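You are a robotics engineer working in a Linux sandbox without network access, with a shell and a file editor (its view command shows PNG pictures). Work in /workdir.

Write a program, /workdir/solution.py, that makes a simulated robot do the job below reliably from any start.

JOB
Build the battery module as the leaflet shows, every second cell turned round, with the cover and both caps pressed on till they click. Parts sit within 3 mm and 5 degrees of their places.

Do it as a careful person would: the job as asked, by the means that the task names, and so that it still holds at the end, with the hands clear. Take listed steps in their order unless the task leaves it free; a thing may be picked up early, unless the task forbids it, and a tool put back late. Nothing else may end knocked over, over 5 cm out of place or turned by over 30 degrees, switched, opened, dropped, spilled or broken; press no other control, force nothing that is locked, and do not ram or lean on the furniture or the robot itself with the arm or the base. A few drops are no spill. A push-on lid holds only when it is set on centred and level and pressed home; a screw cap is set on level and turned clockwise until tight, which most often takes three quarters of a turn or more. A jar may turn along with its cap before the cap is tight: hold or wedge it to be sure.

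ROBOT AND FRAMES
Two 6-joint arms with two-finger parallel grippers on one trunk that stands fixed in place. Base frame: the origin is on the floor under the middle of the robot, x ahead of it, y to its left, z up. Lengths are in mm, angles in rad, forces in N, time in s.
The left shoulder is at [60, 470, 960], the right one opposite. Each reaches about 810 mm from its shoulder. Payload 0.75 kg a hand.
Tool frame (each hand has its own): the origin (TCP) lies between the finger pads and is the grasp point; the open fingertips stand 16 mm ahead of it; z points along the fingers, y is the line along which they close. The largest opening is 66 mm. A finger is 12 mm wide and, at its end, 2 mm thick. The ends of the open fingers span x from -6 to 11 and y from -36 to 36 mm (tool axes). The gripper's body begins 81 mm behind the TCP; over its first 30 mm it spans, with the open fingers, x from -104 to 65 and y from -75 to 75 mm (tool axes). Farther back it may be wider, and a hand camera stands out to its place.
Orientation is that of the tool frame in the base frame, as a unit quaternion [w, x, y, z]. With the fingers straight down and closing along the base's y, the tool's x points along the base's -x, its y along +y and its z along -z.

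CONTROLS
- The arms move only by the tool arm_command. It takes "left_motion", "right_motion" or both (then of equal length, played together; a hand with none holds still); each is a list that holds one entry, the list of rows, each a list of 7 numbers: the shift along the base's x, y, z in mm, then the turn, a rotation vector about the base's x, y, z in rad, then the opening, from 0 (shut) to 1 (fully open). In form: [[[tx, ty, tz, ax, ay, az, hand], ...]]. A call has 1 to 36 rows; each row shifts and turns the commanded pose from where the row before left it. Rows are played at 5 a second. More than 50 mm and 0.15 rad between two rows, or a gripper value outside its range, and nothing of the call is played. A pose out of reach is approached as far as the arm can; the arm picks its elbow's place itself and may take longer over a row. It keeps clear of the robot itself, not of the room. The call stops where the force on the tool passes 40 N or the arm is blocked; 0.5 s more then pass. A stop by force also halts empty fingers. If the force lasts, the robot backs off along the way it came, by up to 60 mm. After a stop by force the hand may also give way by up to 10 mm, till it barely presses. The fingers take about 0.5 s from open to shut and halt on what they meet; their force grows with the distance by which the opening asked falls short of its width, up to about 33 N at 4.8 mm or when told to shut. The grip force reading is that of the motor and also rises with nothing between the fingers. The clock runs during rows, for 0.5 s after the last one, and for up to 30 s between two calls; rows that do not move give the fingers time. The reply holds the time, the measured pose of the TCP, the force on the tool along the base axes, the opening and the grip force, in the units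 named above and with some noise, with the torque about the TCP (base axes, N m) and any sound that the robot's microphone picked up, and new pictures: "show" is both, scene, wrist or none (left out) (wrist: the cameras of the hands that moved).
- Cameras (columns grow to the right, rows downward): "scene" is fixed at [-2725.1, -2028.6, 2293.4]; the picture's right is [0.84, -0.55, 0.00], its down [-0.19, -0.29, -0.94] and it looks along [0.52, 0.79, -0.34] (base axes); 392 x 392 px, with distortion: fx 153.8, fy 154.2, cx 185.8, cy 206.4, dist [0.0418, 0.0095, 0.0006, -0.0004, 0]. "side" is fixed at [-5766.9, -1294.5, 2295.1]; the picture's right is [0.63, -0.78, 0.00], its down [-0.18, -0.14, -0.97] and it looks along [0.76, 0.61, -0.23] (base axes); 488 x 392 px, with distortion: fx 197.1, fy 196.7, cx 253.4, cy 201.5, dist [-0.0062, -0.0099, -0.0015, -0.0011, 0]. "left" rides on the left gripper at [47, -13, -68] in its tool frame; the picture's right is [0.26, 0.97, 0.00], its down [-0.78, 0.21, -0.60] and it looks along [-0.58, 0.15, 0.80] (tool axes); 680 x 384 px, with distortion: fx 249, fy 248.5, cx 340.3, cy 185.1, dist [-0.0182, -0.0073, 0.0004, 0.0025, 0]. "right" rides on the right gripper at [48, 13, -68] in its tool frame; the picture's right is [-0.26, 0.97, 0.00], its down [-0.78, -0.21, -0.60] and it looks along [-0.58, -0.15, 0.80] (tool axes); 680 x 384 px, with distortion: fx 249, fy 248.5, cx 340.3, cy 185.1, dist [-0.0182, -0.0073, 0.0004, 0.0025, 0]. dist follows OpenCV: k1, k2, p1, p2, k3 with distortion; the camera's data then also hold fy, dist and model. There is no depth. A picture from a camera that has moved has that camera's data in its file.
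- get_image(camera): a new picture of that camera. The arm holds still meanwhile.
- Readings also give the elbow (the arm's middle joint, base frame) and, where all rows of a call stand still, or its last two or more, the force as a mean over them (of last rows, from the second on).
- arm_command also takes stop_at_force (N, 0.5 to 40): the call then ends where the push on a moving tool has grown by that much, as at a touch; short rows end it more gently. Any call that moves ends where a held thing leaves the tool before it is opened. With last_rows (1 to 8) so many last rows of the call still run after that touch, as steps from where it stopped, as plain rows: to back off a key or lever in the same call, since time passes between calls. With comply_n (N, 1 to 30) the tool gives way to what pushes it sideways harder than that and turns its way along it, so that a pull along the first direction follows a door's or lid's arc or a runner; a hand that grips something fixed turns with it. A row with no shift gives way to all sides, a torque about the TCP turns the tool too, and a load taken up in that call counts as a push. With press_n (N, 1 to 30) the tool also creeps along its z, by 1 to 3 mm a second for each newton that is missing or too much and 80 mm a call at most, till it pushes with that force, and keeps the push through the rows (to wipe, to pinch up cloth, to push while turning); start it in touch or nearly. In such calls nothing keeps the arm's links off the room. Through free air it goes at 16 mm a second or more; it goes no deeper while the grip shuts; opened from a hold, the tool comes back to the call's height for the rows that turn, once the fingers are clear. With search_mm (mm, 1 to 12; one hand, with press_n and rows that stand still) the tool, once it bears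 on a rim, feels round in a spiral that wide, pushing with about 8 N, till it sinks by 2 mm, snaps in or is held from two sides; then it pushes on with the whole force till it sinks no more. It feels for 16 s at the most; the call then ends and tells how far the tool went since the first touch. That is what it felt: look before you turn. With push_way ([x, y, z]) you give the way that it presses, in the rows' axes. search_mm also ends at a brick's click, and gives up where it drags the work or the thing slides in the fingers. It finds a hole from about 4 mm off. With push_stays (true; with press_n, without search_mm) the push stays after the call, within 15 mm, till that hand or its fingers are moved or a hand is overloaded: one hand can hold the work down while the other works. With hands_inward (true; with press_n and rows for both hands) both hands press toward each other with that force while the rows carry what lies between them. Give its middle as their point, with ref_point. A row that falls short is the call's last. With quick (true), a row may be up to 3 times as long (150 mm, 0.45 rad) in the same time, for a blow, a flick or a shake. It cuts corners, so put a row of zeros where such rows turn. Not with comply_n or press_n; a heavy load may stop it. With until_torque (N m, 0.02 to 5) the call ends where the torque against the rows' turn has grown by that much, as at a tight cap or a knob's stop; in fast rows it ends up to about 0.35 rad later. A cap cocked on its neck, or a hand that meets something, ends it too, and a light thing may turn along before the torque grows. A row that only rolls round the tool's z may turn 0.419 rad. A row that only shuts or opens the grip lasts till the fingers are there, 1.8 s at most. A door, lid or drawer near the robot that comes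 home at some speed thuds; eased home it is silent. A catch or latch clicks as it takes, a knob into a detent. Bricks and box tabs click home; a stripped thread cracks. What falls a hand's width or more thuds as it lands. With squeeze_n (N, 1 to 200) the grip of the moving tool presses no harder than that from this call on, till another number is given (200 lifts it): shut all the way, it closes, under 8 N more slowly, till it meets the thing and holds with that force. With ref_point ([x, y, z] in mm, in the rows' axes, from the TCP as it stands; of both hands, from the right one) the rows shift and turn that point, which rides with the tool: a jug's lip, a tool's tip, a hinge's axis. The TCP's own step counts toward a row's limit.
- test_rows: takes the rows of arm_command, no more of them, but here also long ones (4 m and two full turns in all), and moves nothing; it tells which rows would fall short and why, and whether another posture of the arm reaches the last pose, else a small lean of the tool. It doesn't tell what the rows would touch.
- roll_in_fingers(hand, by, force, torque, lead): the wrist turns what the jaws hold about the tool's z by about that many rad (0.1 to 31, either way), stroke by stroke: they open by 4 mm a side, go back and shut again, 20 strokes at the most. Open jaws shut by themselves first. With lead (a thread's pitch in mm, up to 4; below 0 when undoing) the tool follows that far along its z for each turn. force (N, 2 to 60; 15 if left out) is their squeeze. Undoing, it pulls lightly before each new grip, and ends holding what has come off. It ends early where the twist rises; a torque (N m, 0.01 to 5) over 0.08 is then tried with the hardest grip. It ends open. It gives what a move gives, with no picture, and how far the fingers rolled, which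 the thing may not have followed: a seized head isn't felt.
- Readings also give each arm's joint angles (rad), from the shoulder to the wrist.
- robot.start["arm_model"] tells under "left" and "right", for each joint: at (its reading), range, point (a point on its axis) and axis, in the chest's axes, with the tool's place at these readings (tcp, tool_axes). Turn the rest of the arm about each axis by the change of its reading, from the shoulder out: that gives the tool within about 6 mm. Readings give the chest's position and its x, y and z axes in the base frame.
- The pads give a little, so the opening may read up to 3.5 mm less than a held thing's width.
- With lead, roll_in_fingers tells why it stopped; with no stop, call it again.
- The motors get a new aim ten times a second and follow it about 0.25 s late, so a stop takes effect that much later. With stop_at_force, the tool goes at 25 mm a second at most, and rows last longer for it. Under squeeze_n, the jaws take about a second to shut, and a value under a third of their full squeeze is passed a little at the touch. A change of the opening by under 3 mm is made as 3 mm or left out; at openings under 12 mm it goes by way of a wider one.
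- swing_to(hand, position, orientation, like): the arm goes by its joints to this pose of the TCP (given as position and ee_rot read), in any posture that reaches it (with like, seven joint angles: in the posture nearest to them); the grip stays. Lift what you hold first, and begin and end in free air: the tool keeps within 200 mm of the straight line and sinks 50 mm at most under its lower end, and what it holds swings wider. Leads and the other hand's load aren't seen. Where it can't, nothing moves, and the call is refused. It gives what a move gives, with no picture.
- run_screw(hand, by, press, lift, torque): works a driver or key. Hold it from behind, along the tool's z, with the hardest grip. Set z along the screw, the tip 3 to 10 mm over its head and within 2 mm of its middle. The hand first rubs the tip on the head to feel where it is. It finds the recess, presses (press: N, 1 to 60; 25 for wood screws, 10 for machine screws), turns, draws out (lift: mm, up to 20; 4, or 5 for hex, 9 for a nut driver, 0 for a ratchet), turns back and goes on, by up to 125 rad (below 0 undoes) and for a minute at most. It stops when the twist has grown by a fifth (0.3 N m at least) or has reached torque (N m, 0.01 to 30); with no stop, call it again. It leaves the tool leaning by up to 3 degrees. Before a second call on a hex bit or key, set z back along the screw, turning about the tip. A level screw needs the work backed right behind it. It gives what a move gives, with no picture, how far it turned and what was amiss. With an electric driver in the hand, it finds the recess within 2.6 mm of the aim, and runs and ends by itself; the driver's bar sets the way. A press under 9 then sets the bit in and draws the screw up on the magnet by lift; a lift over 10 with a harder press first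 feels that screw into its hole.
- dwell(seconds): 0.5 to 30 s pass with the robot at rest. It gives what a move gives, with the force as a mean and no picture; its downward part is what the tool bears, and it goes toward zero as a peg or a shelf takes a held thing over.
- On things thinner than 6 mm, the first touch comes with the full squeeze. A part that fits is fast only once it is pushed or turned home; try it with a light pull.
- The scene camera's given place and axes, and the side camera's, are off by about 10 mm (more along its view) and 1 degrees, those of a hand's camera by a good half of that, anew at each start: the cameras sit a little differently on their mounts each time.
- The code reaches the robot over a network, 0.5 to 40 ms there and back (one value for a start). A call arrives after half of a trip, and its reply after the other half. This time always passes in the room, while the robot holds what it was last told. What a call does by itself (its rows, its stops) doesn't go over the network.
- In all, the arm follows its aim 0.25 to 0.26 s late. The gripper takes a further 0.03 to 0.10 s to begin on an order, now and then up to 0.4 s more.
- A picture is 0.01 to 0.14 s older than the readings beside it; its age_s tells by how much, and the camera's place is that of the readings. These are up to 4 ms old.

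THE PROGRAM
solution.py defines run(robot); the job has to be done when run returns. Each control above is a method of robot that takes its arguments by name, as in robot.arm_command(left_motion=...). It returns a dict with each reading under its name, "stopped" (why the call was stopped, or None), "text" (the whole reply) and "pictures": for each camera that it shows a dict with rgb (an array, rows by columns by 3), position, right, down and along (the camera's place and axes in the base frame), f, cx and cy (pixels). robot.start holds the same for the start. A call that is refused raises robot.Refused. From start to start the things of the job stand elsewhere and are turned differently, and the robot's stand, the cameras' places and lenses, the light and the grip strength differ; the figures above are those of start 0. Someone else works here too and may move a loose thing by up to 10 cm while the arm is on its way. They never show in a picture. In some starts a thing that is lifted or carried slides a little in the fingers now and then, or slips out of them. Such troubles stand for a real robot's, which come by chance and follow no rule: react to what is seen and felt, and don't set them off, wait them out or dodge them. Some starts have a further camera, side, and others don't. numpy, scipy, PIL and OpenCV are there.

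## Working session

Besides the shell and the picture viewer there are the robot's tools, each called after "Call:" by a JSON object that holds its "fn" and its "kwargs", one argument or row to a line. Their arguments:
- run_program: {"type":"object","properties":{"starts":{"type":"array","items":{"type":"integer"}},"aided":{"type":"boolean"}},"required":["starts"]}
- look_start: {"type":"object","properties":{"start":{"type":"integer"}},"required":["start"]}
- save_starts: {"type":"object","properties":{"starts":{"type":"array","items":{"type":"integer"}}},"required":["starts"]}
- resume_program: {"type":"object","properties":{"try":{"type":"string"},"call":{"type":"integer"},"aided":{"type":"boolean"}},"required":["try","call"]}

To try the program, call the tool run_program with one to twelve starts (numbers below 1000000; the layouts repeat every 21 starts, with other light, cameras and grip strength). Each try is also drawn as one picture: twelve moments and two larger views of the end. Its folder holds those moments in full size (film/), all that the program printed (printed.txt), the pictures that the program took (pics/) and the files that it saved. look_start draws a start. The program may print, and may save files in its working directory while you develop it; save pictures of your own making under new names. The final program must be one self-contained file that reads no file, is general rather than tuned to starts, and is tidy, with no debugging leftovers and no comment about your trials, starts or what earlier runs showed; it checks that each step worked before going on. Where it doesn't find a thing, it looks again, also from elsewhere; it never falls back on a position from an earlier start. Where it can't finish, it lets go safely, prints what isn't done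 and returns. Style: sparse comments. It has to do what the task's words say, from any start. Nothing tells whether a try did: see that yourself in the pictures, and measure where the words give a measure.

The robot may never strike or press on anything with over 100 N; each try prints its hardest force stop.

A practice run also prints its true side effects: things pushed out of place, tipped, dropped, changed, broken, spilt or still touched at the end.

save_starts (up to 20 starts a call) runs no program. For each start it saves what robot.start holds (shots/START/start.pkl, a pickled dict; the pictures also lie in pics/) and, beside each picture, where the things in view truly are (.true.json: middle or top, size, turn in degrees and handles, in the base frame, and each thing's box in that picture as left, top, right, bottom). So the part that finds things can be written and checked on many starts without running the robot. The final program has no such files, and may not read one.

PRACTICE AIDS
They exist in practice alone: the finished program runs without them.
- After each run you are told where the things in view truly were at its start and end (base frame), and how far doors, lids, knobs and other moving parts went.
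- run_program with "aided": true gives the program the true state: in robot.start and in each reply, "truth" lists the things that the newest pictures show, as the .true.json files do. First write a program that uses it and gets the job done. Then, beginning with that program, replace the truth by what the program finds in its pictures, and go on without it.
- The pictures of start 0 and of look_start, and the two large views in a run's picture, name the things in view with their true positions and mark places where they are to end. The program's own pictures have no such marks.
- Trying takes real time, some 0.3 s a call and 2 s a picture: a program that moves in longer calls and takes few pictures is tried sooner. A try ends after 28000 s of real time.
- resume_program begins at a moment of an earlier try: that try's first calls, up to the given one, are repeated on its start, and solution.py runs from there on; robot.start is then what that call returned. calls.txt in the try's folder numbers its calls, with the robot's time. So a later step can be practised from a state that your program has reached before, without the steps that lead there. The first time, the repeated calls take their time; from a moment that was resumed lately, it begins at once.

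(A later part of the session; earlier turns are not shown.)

```bash
cd /workdir; wc -l src/*.py; ls dev; cat dev/sol_std.py; cat dev/build.py
```

```text
   163 src/a_geometry.py
   150 src/b_shapes.py
   271 src/c_vision.py
   107 src/d_search.py
   232 src/e_arm.py
   235 src/f_world.py
   371 src/g_plan.py
    60 src/h_steps.py
   457 src/i_job.py
  2046 total
__pycache__
arm0.py
ba.py
ba2.py
build.py
bundle.py
c2.py
cam13.pkl
cam15.pkl
colstat.py
crop.py
data.py
ed.py
edges.py
fake.py
fingerfit.py
gt.py
kd.pkl
kin.py
lay.py
mkset.py
models.py
mont.py
obj.pkl
ov.py
par.pkl
rep.py
shapefit.py
shim.py
sol_std.py
t_grip.py
t_plan.py
t_rel.py
t_survey.py
tr.py
vis.py
import sys
sys.path.insert(0,'/workdir/dev')
from shim import *
def run(robot):
    job,S,resumed=begin(robot)
    try:
        if not resumed: job.survey()
        dbg('lacking',job.world.lacking(),[b[0][:3,3] for b in job.world.boards])
        for step in job.steps:
            if not step.done: job.achieve(step)
        for arm in job.arms: job.park(arm)
        dbg('FINISHED');print('finished')
    except Exception: dbg(traceback.format_exc());print(traceback.format_exc()[-40:])
import glob
src='\n\n'.join(open(f).read() for f in sorted(glob.glob('/workdir/src/*.py')))
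open('/workdir/main.py','w').write(src)
```

```bash
cd /workdir; cat src/i_job.py
```

```text
# ---------------------------------------------------------------- the job

# Where the left hand surveys the table from: x, y, z, heading and tilt in degrees. The right hand mirrors it.
SURVEY = [(270, 560, 1040, 0, -15), (290, 330, 1040, -5, -20), (290, 110, 1030, -15, -10), (440, 90, 1000, -40, 0),
          (470, 250, 1010, 20, -10), (500, 480, 1020, -10, -10), (420, 330, 1020, -100, -20)]
PARKED = (310, 500, 1030, 0, 0)
SEATED = np.diag([0.8, 0.5, 0.8, 0.015, 0.03, 0.015]) ** 2
SLIPPED = np.diag([3, 0.5, 3, 0.02, 0.1, 0.02]) ** 2
ASKEW = np.diag([2, 2, 2, 0.1, 0.1, 0.1]) ** 2
SLIPS = [(0, 0), (0, 6), (0, 11)] + [(s * angle, 2) for angle in (0.25, 0.5, 0.75, 1.0) for s in (1, -1)]
IN_SEAT = (1, 1, 1.2, 0.02, 0.02, 0.02)
PECKS, ATTEMPTS = 8, 20
FORCES = (7, 12, 16, 20, 23, 26, 28, 30, 32, 34)


class Held:
    """A part between the fingers, with its pose in the tool frame."""

    def __init__(self, kind, pose, width, firm):
        self.kind, self.shape, self.pose, self.width, self.firm = kind, SHAPES[kind], pose, width, bool(firm)
        self.weight, self.setbacks = WEIGHT.get(kind, 0.0), 0


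def posture(arm, x, y, z, heading, tilt):
    s = np.sign(SHOULDER[arm.side][1])
    return arm.joints(frame((x, s * y, z), tool_down(np.radians(s * heading), np.radians(tilt))))


class Job:
    def __init__(self, robot):
        self.arms = [Arm(robot, side) for side in SHOULDER]
        self.world, self.steps = World(self.arms), leaflet_steps()
        self.misses, self.eyes, self.planner, self.active = [], [], None, self.arms[0]

    # ------------------------------------------------------------ moving and looking

    def travel(self, arm, q, look=False, without=()):
        for other in self.arms:
            if other is not arm and norm(other.tool()[:3, 3] - other.pose(posture(other, *PARKED))[:3, 3]) > 60:
                self.park(other)
        self.active = arm
        self.move(arm, q, look, without)

    def move(self, arm, q, look=False, without=()):
        legs = route(self.world, arm, arm.q, q, arm.held, arm.width, without)
        if legs is None:
            raise Trouble("no clear way")
        self.glide(arm, legs, 28 if arm.held else 42, learn=0.3, look=look)

    def glide(self, arm, legs, speed, **options):
        if not arm.glide(legs, speed, **options):
            raise Trouble(arm.reply["stopped"] or "out of reach")
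        if arm.held and not arm.holds():
            raise Trouble(f"the {arm.held.kind} slipped out")

    def park(self, arm):
        self.move(arm, posture(arm, *PARKED))

    def shift(self, arm, T, speed=12, **options):
        self.glide(arm, [straight(arm, arm.tool(), T, arm.weight())], speed, **options)

    def see(self, arm):
        view = arm.view()
        self.world.observe(arm, view)
        view.bare, self.eyes = self.world.map(arm, view), self.eyes[-3:] + [view.pose[:3, 3]]
        snap(view, self.world.scene(arm, view), "see")  # DBG
        return view

    def survey(self):
        views = []
        for arm in self.arms:
            arm.swing(posture(arm, *PARKED))
        for arm in self.arms:
            for spot in SURVEY:
                if arm.glide([np.linspace(arm.q, posture(arm, *spot), 20)], learn=0.3, look=True):
                    views.append((arm, arm.view()))
            arm.glide([np.linspace(arm.q, posture(arm, *PARKED), 20)], learn=0.3)
        self.world.take_stock(views)

    def look_at(self, point, distances, earlier=(), without=()):
        """Takes a picture of the point, from a side other than the earlier places of the camera."""
        options = [(cost + sum(4 * max(1 - norm(eye - e) / 130, 0) for e in earlier) + 0.7 * (arm is not self.active), arm, q)
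                   for arm in self.arms for cost, q, eye in viewpoints(self.world, arm, point, distances, without)]
        for _, arm, q in sorted(options, key=lambda o: o[0])[:8]:
            if route(self.world, arm, arm.q, q, None, arm.width) is not None:
                self.travel(arm, q)
                arm.grip(OPEN, 3, look=True)
                return self.see(arm)

    def hunt(self, kind):
        """Looks for a lacking part: round its last place, where the mat has been hidden, and then all over."""
        world, eyes = self.world, []
        odds = 1 + 60.0 * cv2.erode(np.uint8(world.mat < 1), np.ones((3, 3)))
        if kind in world.lost:
            odds += 200 * np.exp(-(norm(world.grid - world.lost[kind]) / 110) ** 2)
        spots = frame(np.dstack([world.grid, np.full(odds.shape, TABLE + 5)]).reshape(-1, 3))
        odds *= world.table & (clearance(spots, np.zeros((1, 4)), solids(world), False).reshape(odds.shape) > 12)
        odds /= 1 + (np.min([norm(world.grid - p[:2]) for p in SHOULDER.values()], 0) / 720) ** 24
        for look in range(14):
            if look == 3:
                world.fallen.add(kind)
            spot = world.grid.reshape(-1, 2)[cv2.blur(odds, (31, 31)).argmax()]
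            view = self.look_at(np.r_[spot, TABLE + 10], (230, 320, 420), eyes)
            dbg("hunt", kind, spot, view is not None)  # DBG
            odds *= 1 - 0.6 * np.exp(-(norm(world.grid - spot) / 120) ** 2)
            if view:
                eyes.append(view.pose[:3, 3])
                odds[view.bare] *= 0.1
            if kind not in world.lacking():
                return
        raise Stuck(f"no {kind} found")

    # ------------------------------------------------------------ picking

    def shunned(self, arm, thing):
        G = grasps(thing.kind)
        costs = np.zeros(len(G.cost))
        for a, T in self.misses:
            costs += 2.5 * (a is arm) * (np.abs((thing.pose @ G.pose - T) * (100, 100, 100, 1)).max((1, 2)) < 25)
        return costs

    def hover(self, arm, T):
        """A posture drawn back from this tool pose, so that the camera shows what the fingers were at."""
        for back, up in ((45, 12), (35, 22), (60, 30), (20, 25), (0, 30)):
            q = arm.joints(within_reach(arm, shifted(T @ frame((0, 0, -back)), up * UP)))
            if room(arm, q[None], hand_balls(OPEN), solids(self.world))[0] > 4 and route(self.world, arm, arm.q, q, None, arm.width):
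                return q

    def fetch(self, step):
        things = [thing for thing in self.world.all(step.kind) if thing.loose]
        things = [thing for thing in things if norm((thing.pose - step.place(self.world))[:2, 3]) < 60] or things
        if not things or step.kind in self.world.fallen and step.kind in self.world.lacking():
            return self.hunt(step.kind)
        self.planner, G = Planner(self.world, step), grasps(step.kind)
        lying = [thing for thing in things if thing.kind in WEIGHT and not thing.upright()]
        plans = itertools.chain(self.planner.picks([thing for thing in things if thing not in lying], self.shunned)[:12],
                                *(itertools.islice(raisings(self.world, thing, self.shunned), 12) for thing in lying))
        for plan in plans:
            arm, pose = plan.arm, G.pose[plan.grasp]
            T = plan.thing.pose @ planar(0, 0, 0, plan.tweak.skew) @ pose
            held, q = Held(step.kind, inv(pose), G.width[plan.grasp], G.firm[plan.grasp]), arm.joints(T)
            if plan.thing in lying:
                held.weight /= 2
            elif arm.overload(q, held.weight) > RESERVE and not retreat(self.world, arm, q, held, [plan.thing], RESERVE):
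                continue
            hover = self.hover(arm, T)
            if hover is None:
                continue
            dbg("pick", step.name, arm.side, plan.thing.pose[:3, 3], "cost %.1f" % plan.cost, plan.tweak[1:3], plan.final, "tilt %.0f" % np.degrees(np.arccos(-T[2, 2])), held.width, "over %.1f q2 %.2f" % (arm.overload(q, held.weight), q[2]), "" if plan.thing.upright() else "LYING")  # DBG
            expected = plan.thing.pose
            if self.grasp(plan, held, hover):
                if plan.thing in lying:
                    self.tip(arm, plan.thing.pose @ inv(expected) @ plan.goal)
                else:
                    self.lift(arm, plan.tweak.skew)
                self.misses.pop()
            return
        for thing in things:
            self.look_at(thing.middle(), (170, 250), self.eyes, [thing])
        raise Trouble(f"no way to pick the {step.kind}")

    def grasp(self, plan, held, hover):
        """Closes the fingers on a part, unless a close look shows it to be elsewhere."""
        arm, thing = plan.arm, plan.thing
        before, opening = thing.pose, min(held.width + 2 * plan.tweak.spare, OPEN)
        self.travel(arm, hover)
        arm.grip(OPEN, 3, look=True)
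        view = self.see(arm)
        pose = thing.pose @ planar(0, 0, 0, plan.tweak.skew)
        T = pose @ inv(held.pose)
        if thing not in self.world.things or norm((thing.pose - before)[:3, 3]) > 12:
            dbg("moved")  # DBG
            return False
        self.misses.append((arm, T))
        if thing not in view.measured:
            self.look_at(thing.middle(), (170, 250), self.eyes, [thing])
            raise Trouble(f"the {thing.kind} does not show clearly")
        if room(arm, arm.joints(T[None]), hand_balls(opening), solids(self.world, [thing]))[0] < 0:
            raise Trouble(f"something is in the way of the {thing.kind}")
        pad = frame(apply(T, PAD), turn(2, np.arctan2(T[1, 1], T[0, 1])))
        arm.grip(opening, 2)
        over = arm.joints(shifted(T, 18 * UP))
        leg = straight(arm, arm.tool(), arm.pose(over))
        if room(arm, leg, hand_balls(arm.width), solids(self.world)).min() > 3:
            self.glide(arm, [leg], 14, learn=0.3)
        else:
            self.move(arm, over)
        arm.settle(shifted(pad, 18 * UP), inv(T) @ pad, (2.5, 2.5, 3, 0.03, 0.03, 0.03), 3)
        self.shift(arm, T, 8)
        arm.settle(pad, inv(T) @ pad, (1.5, 1.5, 1.2, 0.03, 0.03, 0.03), 5)
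        if thing.middle()[2] < TABLE + 3:
            arm.dip(4)
        dbg("at pick", arm.error(pad, inv(T) @ pad))  # DBG
        arm.grip(0, 6)
        dbg("width", arm.width, arm.error(pad, inv(T) @ pad))  # DBG
        if not max(held.width - 4.5, 0.6) < arm.width < held.width + 9:
            arm.grip(max(opening, arm.width + 8))
            self.world.fallen.add(thing.kind)
            raise Trouble(f"missed the {thing.kind}")
        held.pose = inv(arm.tool()) @ pose
        held.pose[1, 3] -= apply(held.pose @ inv(pose), pad[:3, 3])[1]
        self.world.remove(thing)
        arm.held, held.width = held, max(held.width, arm.width)
        return True

    def lift(self, arm, skew):
        held = arm.held
        if arm.overload(arm.q, held.weight) > 0.3 or not held.firm:
            self.draw_in(arm)
        if held.firm:
            self.shift(arm, shifted(arm.tool(), 40 * UP), 10, look=True)
            self.check_grip(arm, 1, [held.pose @ planar(0, 0, 0, -share * skew) for share in (1, 0.5) if skew])

    def tip(self, arm, poses):
        """Leads a fallen part through these poses, with its edge on the table, and lets go."""
        try:
            self.glide(arm, [arm.joints(poses @ inv(arm.held.pose))], 10)
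            dbg("tipped", arm.error(poses[-1], arm.held.pose))  # DBG
            self.world.add(Thing(arm.held.kind, poses[-1], ROUGHLY))
        finally:
            self.world.lost[arm.held.kind] = (arm.tool() @ arm.held.pose)[:2, 3]
            self.release(arm, 8)
        self.shift(arm, shifted(arm.tool(), 35 * UP))

    def draw_in(self, arm):
        legs = retreat(self.world, arm, arm.q, arm.held)
        if legs is None:
            raise Trouble(f"no room to draw the {arm.held.kind} in")
        dbg("draw in", [len(l) for l in legs], "aside %.2f" % (legs[1][-1] - legs[1][0])[0], arm.q[1:3], legs[3][-1, 1:3])  # DBG
        if legs[1][0, 0] != legs[1][-1, 0] or len(legs[2]) > 3:
            self.glide(arm, legs[:3], 14)
        self.glide(arm, legs[3:], 10, dragging=True)
        dbg("drawn", log(inv(arm.pose(legs[3][-1]) @ arm.held.pose) @ arm.tool() @ arm.held.pose), arm.force)  # DBG

    def check_grip(self, arm, firm=0.25, guesses=()):
        """Measures how the part sits in the fingers. Only a clearly better fit counts as a slip."""
        view, held = arm.view(), arm.held
        view.pose = arm.pose(view.q) @ arm.mount
        others, A = self.world.scene(arm, view)[:-1], adjoint(inv(frame(-PAD) @ held.pose))
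        expected = inv(arm.mount) @ held.pose
        best = view.fit(held.shape, expected, A @ SEATED @ A.T * firm ** 2, others, (10, 5, 3) if firm > 0.5 else (3,))
        bar = (1.2 * best.match + 0.05 if held.kind in SMALL else best.match + 0.07) if best else 0
        starts = [(frame(PAD - slide * arm.tool()[2, :3], turn(1, angle)) @ frame(-PAD) @ held.pose, SLIPPED, abs(angle) < 0.6)
                  for angle, slide in SLIPS]
        for start, spread, likely in [(pose, ASKEW, True) for pose in guesses] + starts:
            if bar < (0.92 if likely and held.kind != "separator" else 0.65):
                fit = view.fit(held.shape, inv(arm.mount) @ start, A @ spread @ A.T, others, (24, 12, 6, 3, 3))
                if fit and fit.match > bar:
                    dbg("slip?", best and best.match, fit.match)  # DBG
                    best, bar = fit, fit.match + 0.02
        dbg("grip", best and (best.match, best.hits, log(inv(expected) @ best.pose)), arm.width)  # DBG
        snap(view, [(held.shape, best.pose if best else expected)] + others, "grip")  # DBG
        if best is None or best.match < 0.4:
            raise Trouble(f"the {held.kind} does not show in the fingers")
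        held.pose = arm.mount @ best.pose

    # ------------------------------------------------------------ placing

    def unload(self, arm, step):
        held = arm.held
        if not held.firm:
            return self.stand(arm, ROUGHLY)
        skip = held.setbacks // 2
        for plan in itertools.chain(itertools.islice(self.planner.places(arm), skip, 12), itertools.islice(self.planner.places(arm), skip)):
            height, error = step.gates[0].height + 20 if plan.final else 15, arm.error(plan.goal, held.pose)
            if plan.final and norm(error[:2]) < 10 and error[2] < height - 10 and norm(error[3:]) < 0.2:
                arm.play([], look=True)
                return self.insert(arm, step, plan)
            above = postures(arm, shifted(plan.goal, height * UP)[None] @ inv(held.pose))[0]
            if route(self.world, arm, arm.q, above, held, arm.width) is not None:
                dbg("place", step.name, plan.goal[:3, 3], "cost %.1f" % plan.cost, plan.lift, plan.final, "over %.1f q2 %.2f" % (arm.overload(above, held.weight), above[2]))  # DBG
                self.travel(arm, above, look=True)
                checkpoint(self, "above")  # DBG
                return self.insert(arm, step, plan) if plan.final else self.set_down(arm, plan.goal)
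            if arm.overload(arm.q, held.weight) > RESERVE:
                break
        if arm.overload(arm.q, held.weight):
            return self.draw_in(arm)
        raise Trouble(f"no way to place the {held.kind}")

    def set_down(self, arm, place):
        held = arm.held
        try:
            self.check_grip(arm)
        except Trouble:
            self.world.fallen.add(held.kind)
        self.shift(arm, shifted(place, 5 * UP) @ inv(held.pose), 8, learn=0.3)
        arm.settle(shifted(place, 5 * UP), held.pose, (6, 6, 3, 0.02, 0.02, 0.08), 4)
        self.stand(arm, NEARBY)

    def stand(self, arm, spread):
        """Lowers the part that is held just over the table onto it, and lets go."""
        held = arm.held
        self.shift(arm, shifted(arm.tool(), (TABLE - 2 - (arm.tool() @ held.pose)[2, 3]) * UP), 4)
        T = arm.tool() @ held.pose
        dbg("set down", log(T))  # DBG
        self.release(arm, 8)
        self.world.add(Thing(held.kind, planar(*T[:2, 3], TABLE, np.arctan2(T[1, 0], T[0, 0])), spread))
        self.shift(arm, shifted(arm.tool(), 35 * UP))

    def release(self, arm, spare):
        arm.grip(arm.held.width + 2 * spare, 4)
        arm.held = None

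    def loosen(self):
        """Allows for the module having given a little."""
        self.world.renew(self.world.all("case")[0])
        for step in self.steps:
            step.thing = step.thing and self.world.renew(step.thing)

    def expect(self, step, pose):
        self.world.remove(step.thing)
        step.thing = None
        self.loosen()
        step.thing = self.world.add(Thing(step.kind, pose, IN_SEAT, loose=False))

    def pass_gate(self, arm, goal, gate):
        """Pecks at the likeliest spot that is left till the part sinks in, and tells where that was."""
        held, spots = arm.held, np.stack(np.mgrid[-4:4.1:0.5, -4:4.1:0.5], -1).reshape(-1, 2)
        height, play, size = gate.height, np.array([gate.x, gate.y]), held.shape.high - held.shape.low
        chance = 1 / (1 + norm(spots) ** 2 / 4) ** 2
        fits = np.exp(-(((spots[:, None] - spots) / play) ** 2).sum(2) / 1.5)
        middle = shifted(goal, height * UP) @ frame((0, gate.shift, 0), turn(0, gate.lean))
        for peck in range(PECKS):
            lean = 0.015 + 0.006 * peck * (arm.overload(arm.q, held.weight) > 0)
            tolerance = np.r_[0.55 * play, 1.5, lean, lean, 0.8 * play.min() / size[:2].max() if held.shape.turns else 0.3]
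            spot = frame(np.r_[spots[(fits @ chance).argmax()], 0])
            arc = arm.jacobian(arm.q, middle[:3, 3])[:3, 1]
            self.shift(arm, shifted(middle @ spot, 4 * arc / arc[2]) @ inv(held.pose), 8)
            ok = arm.settle(shifted(middle @ spot, 3 * arc / arc[2]), held.pose, tolerance, 6)
            before = arm.error(middle, held.pose)
            arm.dip(before[2] + 7)
            after = arm.error(middle, held.pose)
            dbg("gate", height, spot[:2, 3], ok, before, after)  # DBG
            if after[2] < -gate.drop:
                return goal @ spot
            chance *= 1 - 0.85 * fits[norm(spots - before[:2] + before[2] * arc[:2] @ middle[:2, :2] / arc[2]).argmin()]
            self.shift(arm, shifted(arm.tool(), (4 - after[2]) * UP), 4, look=True)
            self.check_grip(arm)
        raise Trouble(f"the {held.kind} does not go in")

    def insert(self, arm, step, plan):
        held, own = arm.held, inv(step.seat(self.world)) @ plan.goal
        self.check_grip(arm)
        self.see(arm)
        goal = step.seat(self.world) @ own
        for gate in step.gates:
            if plan.lift < gate.height < arm.error(goal, held.pose)[2] + gate.drop:
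                goal = self.pass_gate(arm, goal, gate)
        if step.kind in CLICKING:
            goal = shifted(goal, max(arm.error(goal, held.pose)[2], 0) * UP)
        elif arm.error(goal, held.pose)[2] > plan.lift + 1:
            self.shift(arm, shifted(goal, plan.lift * UP) @ inv(held.pose), 6)
        dbg("end", arm.error(goal, held.pose), arm.force)  # DBG
        self.release(arm, 3)
        self.expect(step, goal @ frame(R=inv(own)[:3, :3] @ turn(2, np.arctan2(own[1, 0], own[0, 0]))))
        T = arm.tool()
        self.shift(arm, shifted(T, 25 * UP))
        hover = self.hover(arm, T)
        if hover is not None:
            self.move(arm, hover)
            arm.grip(OPEN, 3, look=True)
            self.see(arm)
        dbg("placed", step.thing.seen, step.offset(self.world), true(step))  # DBG

    # ------------------------------------------------------------ pressing and checking

    def press(self, step, forces):
        """Presses straight down on a part's top, harder and harder till it clicks; tells how proud it stands then."""
        seat = step.seat(self.world)
        goal = frame(np.r_[(seat if step.kind in SMALL else step.thing.pose)[:2, 3], seat[2, 3] + TOPS[step.kind]])
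        proud = max(step.offset(self.world)[2], 0)
        for arm, T, tip in pokes(self.world, goal[:3, 3], [step.thing], self.active)[:8]:
            above = arm.joints(shifted(T, (proud + 20) * UP))
            if route(self.world, arm, arm.q, above, None, arm.width) is not None:
                break
        else:
            raise Trouble(f"no way to press the {step.kind}")
        self.travel(arm, above)
        arm.grip(0, 3)
        held = inv(T) @ goal
        self.shift(arm, shifted(T, (proud + 7) * UP), 8)
        arm.settle(shifted(goal, (proud + 6) * UP), held, (1.2, 1.2, 2.5, 0.04, 0.04, 0.1), 6)
        for _ in range(3):
            height = arm.error(goal, held)[2]
            arm.dip(min(height + 4, 14))
            if height < 10:
                break
        q, snaps, touch = arm.q, arm.snaps, arm.error(goal, held)
        dbg("touch", arm.side, np.degrees(np.arccos(-T[2, 2])), touch)  # DBG
        for force in forces:
            pressed = arm.lean(q, tip, force)
            now = arm.error(goal, held)
            dbg("lean", force, now[:3], arm.force)  # DBG
            home = arm.snaps > snaps if step.kind in CLICKING else now[2] < 1.5
            if home or not pressed or norm((now - touch)[:2]) > 6:
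                break
        step.clicked |= arm.snaps > snaps
        arm.lean(q, tip, 0)
        self.expect(step, shifted(seat, (not home) * max(now[2], 0) * UP))
        self.shift(arm, shifted(arm.tool(), 25 * UP))
        return home

    def inspect(self, step):
        """Looks at a part in the module, from several sides if need be, and tells whether it is in its place."""
        eyes = []
        while True:
            distance, angle, _ = step.offset(self.world)
            if step.thing.seen and not step.thing.stray and step.thing.favour >= 0 and distance < 2.7 and angle < 0.07:
                return True
            if len(eyes) == 3:
                return False
            view = self.look_at(apply(step.thing.pose, TOPS[step.kind] * UP), (120, 160), eyes, [step.thing])
            eyes.append(view.pose[:3, 3] if view else np.zeros(3))
            dbg("inspect", step.thing.seen, step.offset(self.world), true(step))  # DBG

    def finish(self, step):
        if step.kind in CLICKING + ("link",) and not step.pressed:
            step.pressed = any(self.press(step, FORCES) for _ in range(3))
            if not step.pressed:
                raise Stuck(f"the {step.kind} does not go home")
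        step.done = self.inspect(step)
        if not step.done:
            raise Stuck(f"the {step.kind} is not in its place")

    def recover(self, step):
        """Notes a setback, and where a part has left the fingers."""
        for arm in self.arms:
            held = arm.held
            if held and arm.holds():
                held.setbacks += 1
            elif held:
                T, arm.held = arm.tool() @ held.pose, None
                self.world.fallen.add(held.kind)
                self.world.lost[held.kind] = T[:2, 3]
                if norm((T - step.place(self.world))[:2, 3]) < 15:
                    self.expect(step, step.seat(self.world))
                dbg("DROPPED", held.kind, T[:3, 3])  # DBG

    def achieve(self, step):
        for _ in range(ATTEMPTS):
            checkpoint(self, step.name)  # DBG
            carrier = next((arm for arm in self.arms if arm.held), None)
            try:
                if carrier:
                    self.unload(carrier, step)
                elif not self.world.all("case"):
                    self.hunt("case")
                elif step.thing is None:
                    self.fetch(step)
                else:
                    self.finish(step)
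                    return
            except Trouble as trouble:
                dbg("TROUBLE", str(trouble)[:100])  # DBG
                self.recover(step)
        raise Stuck(step.name)
```

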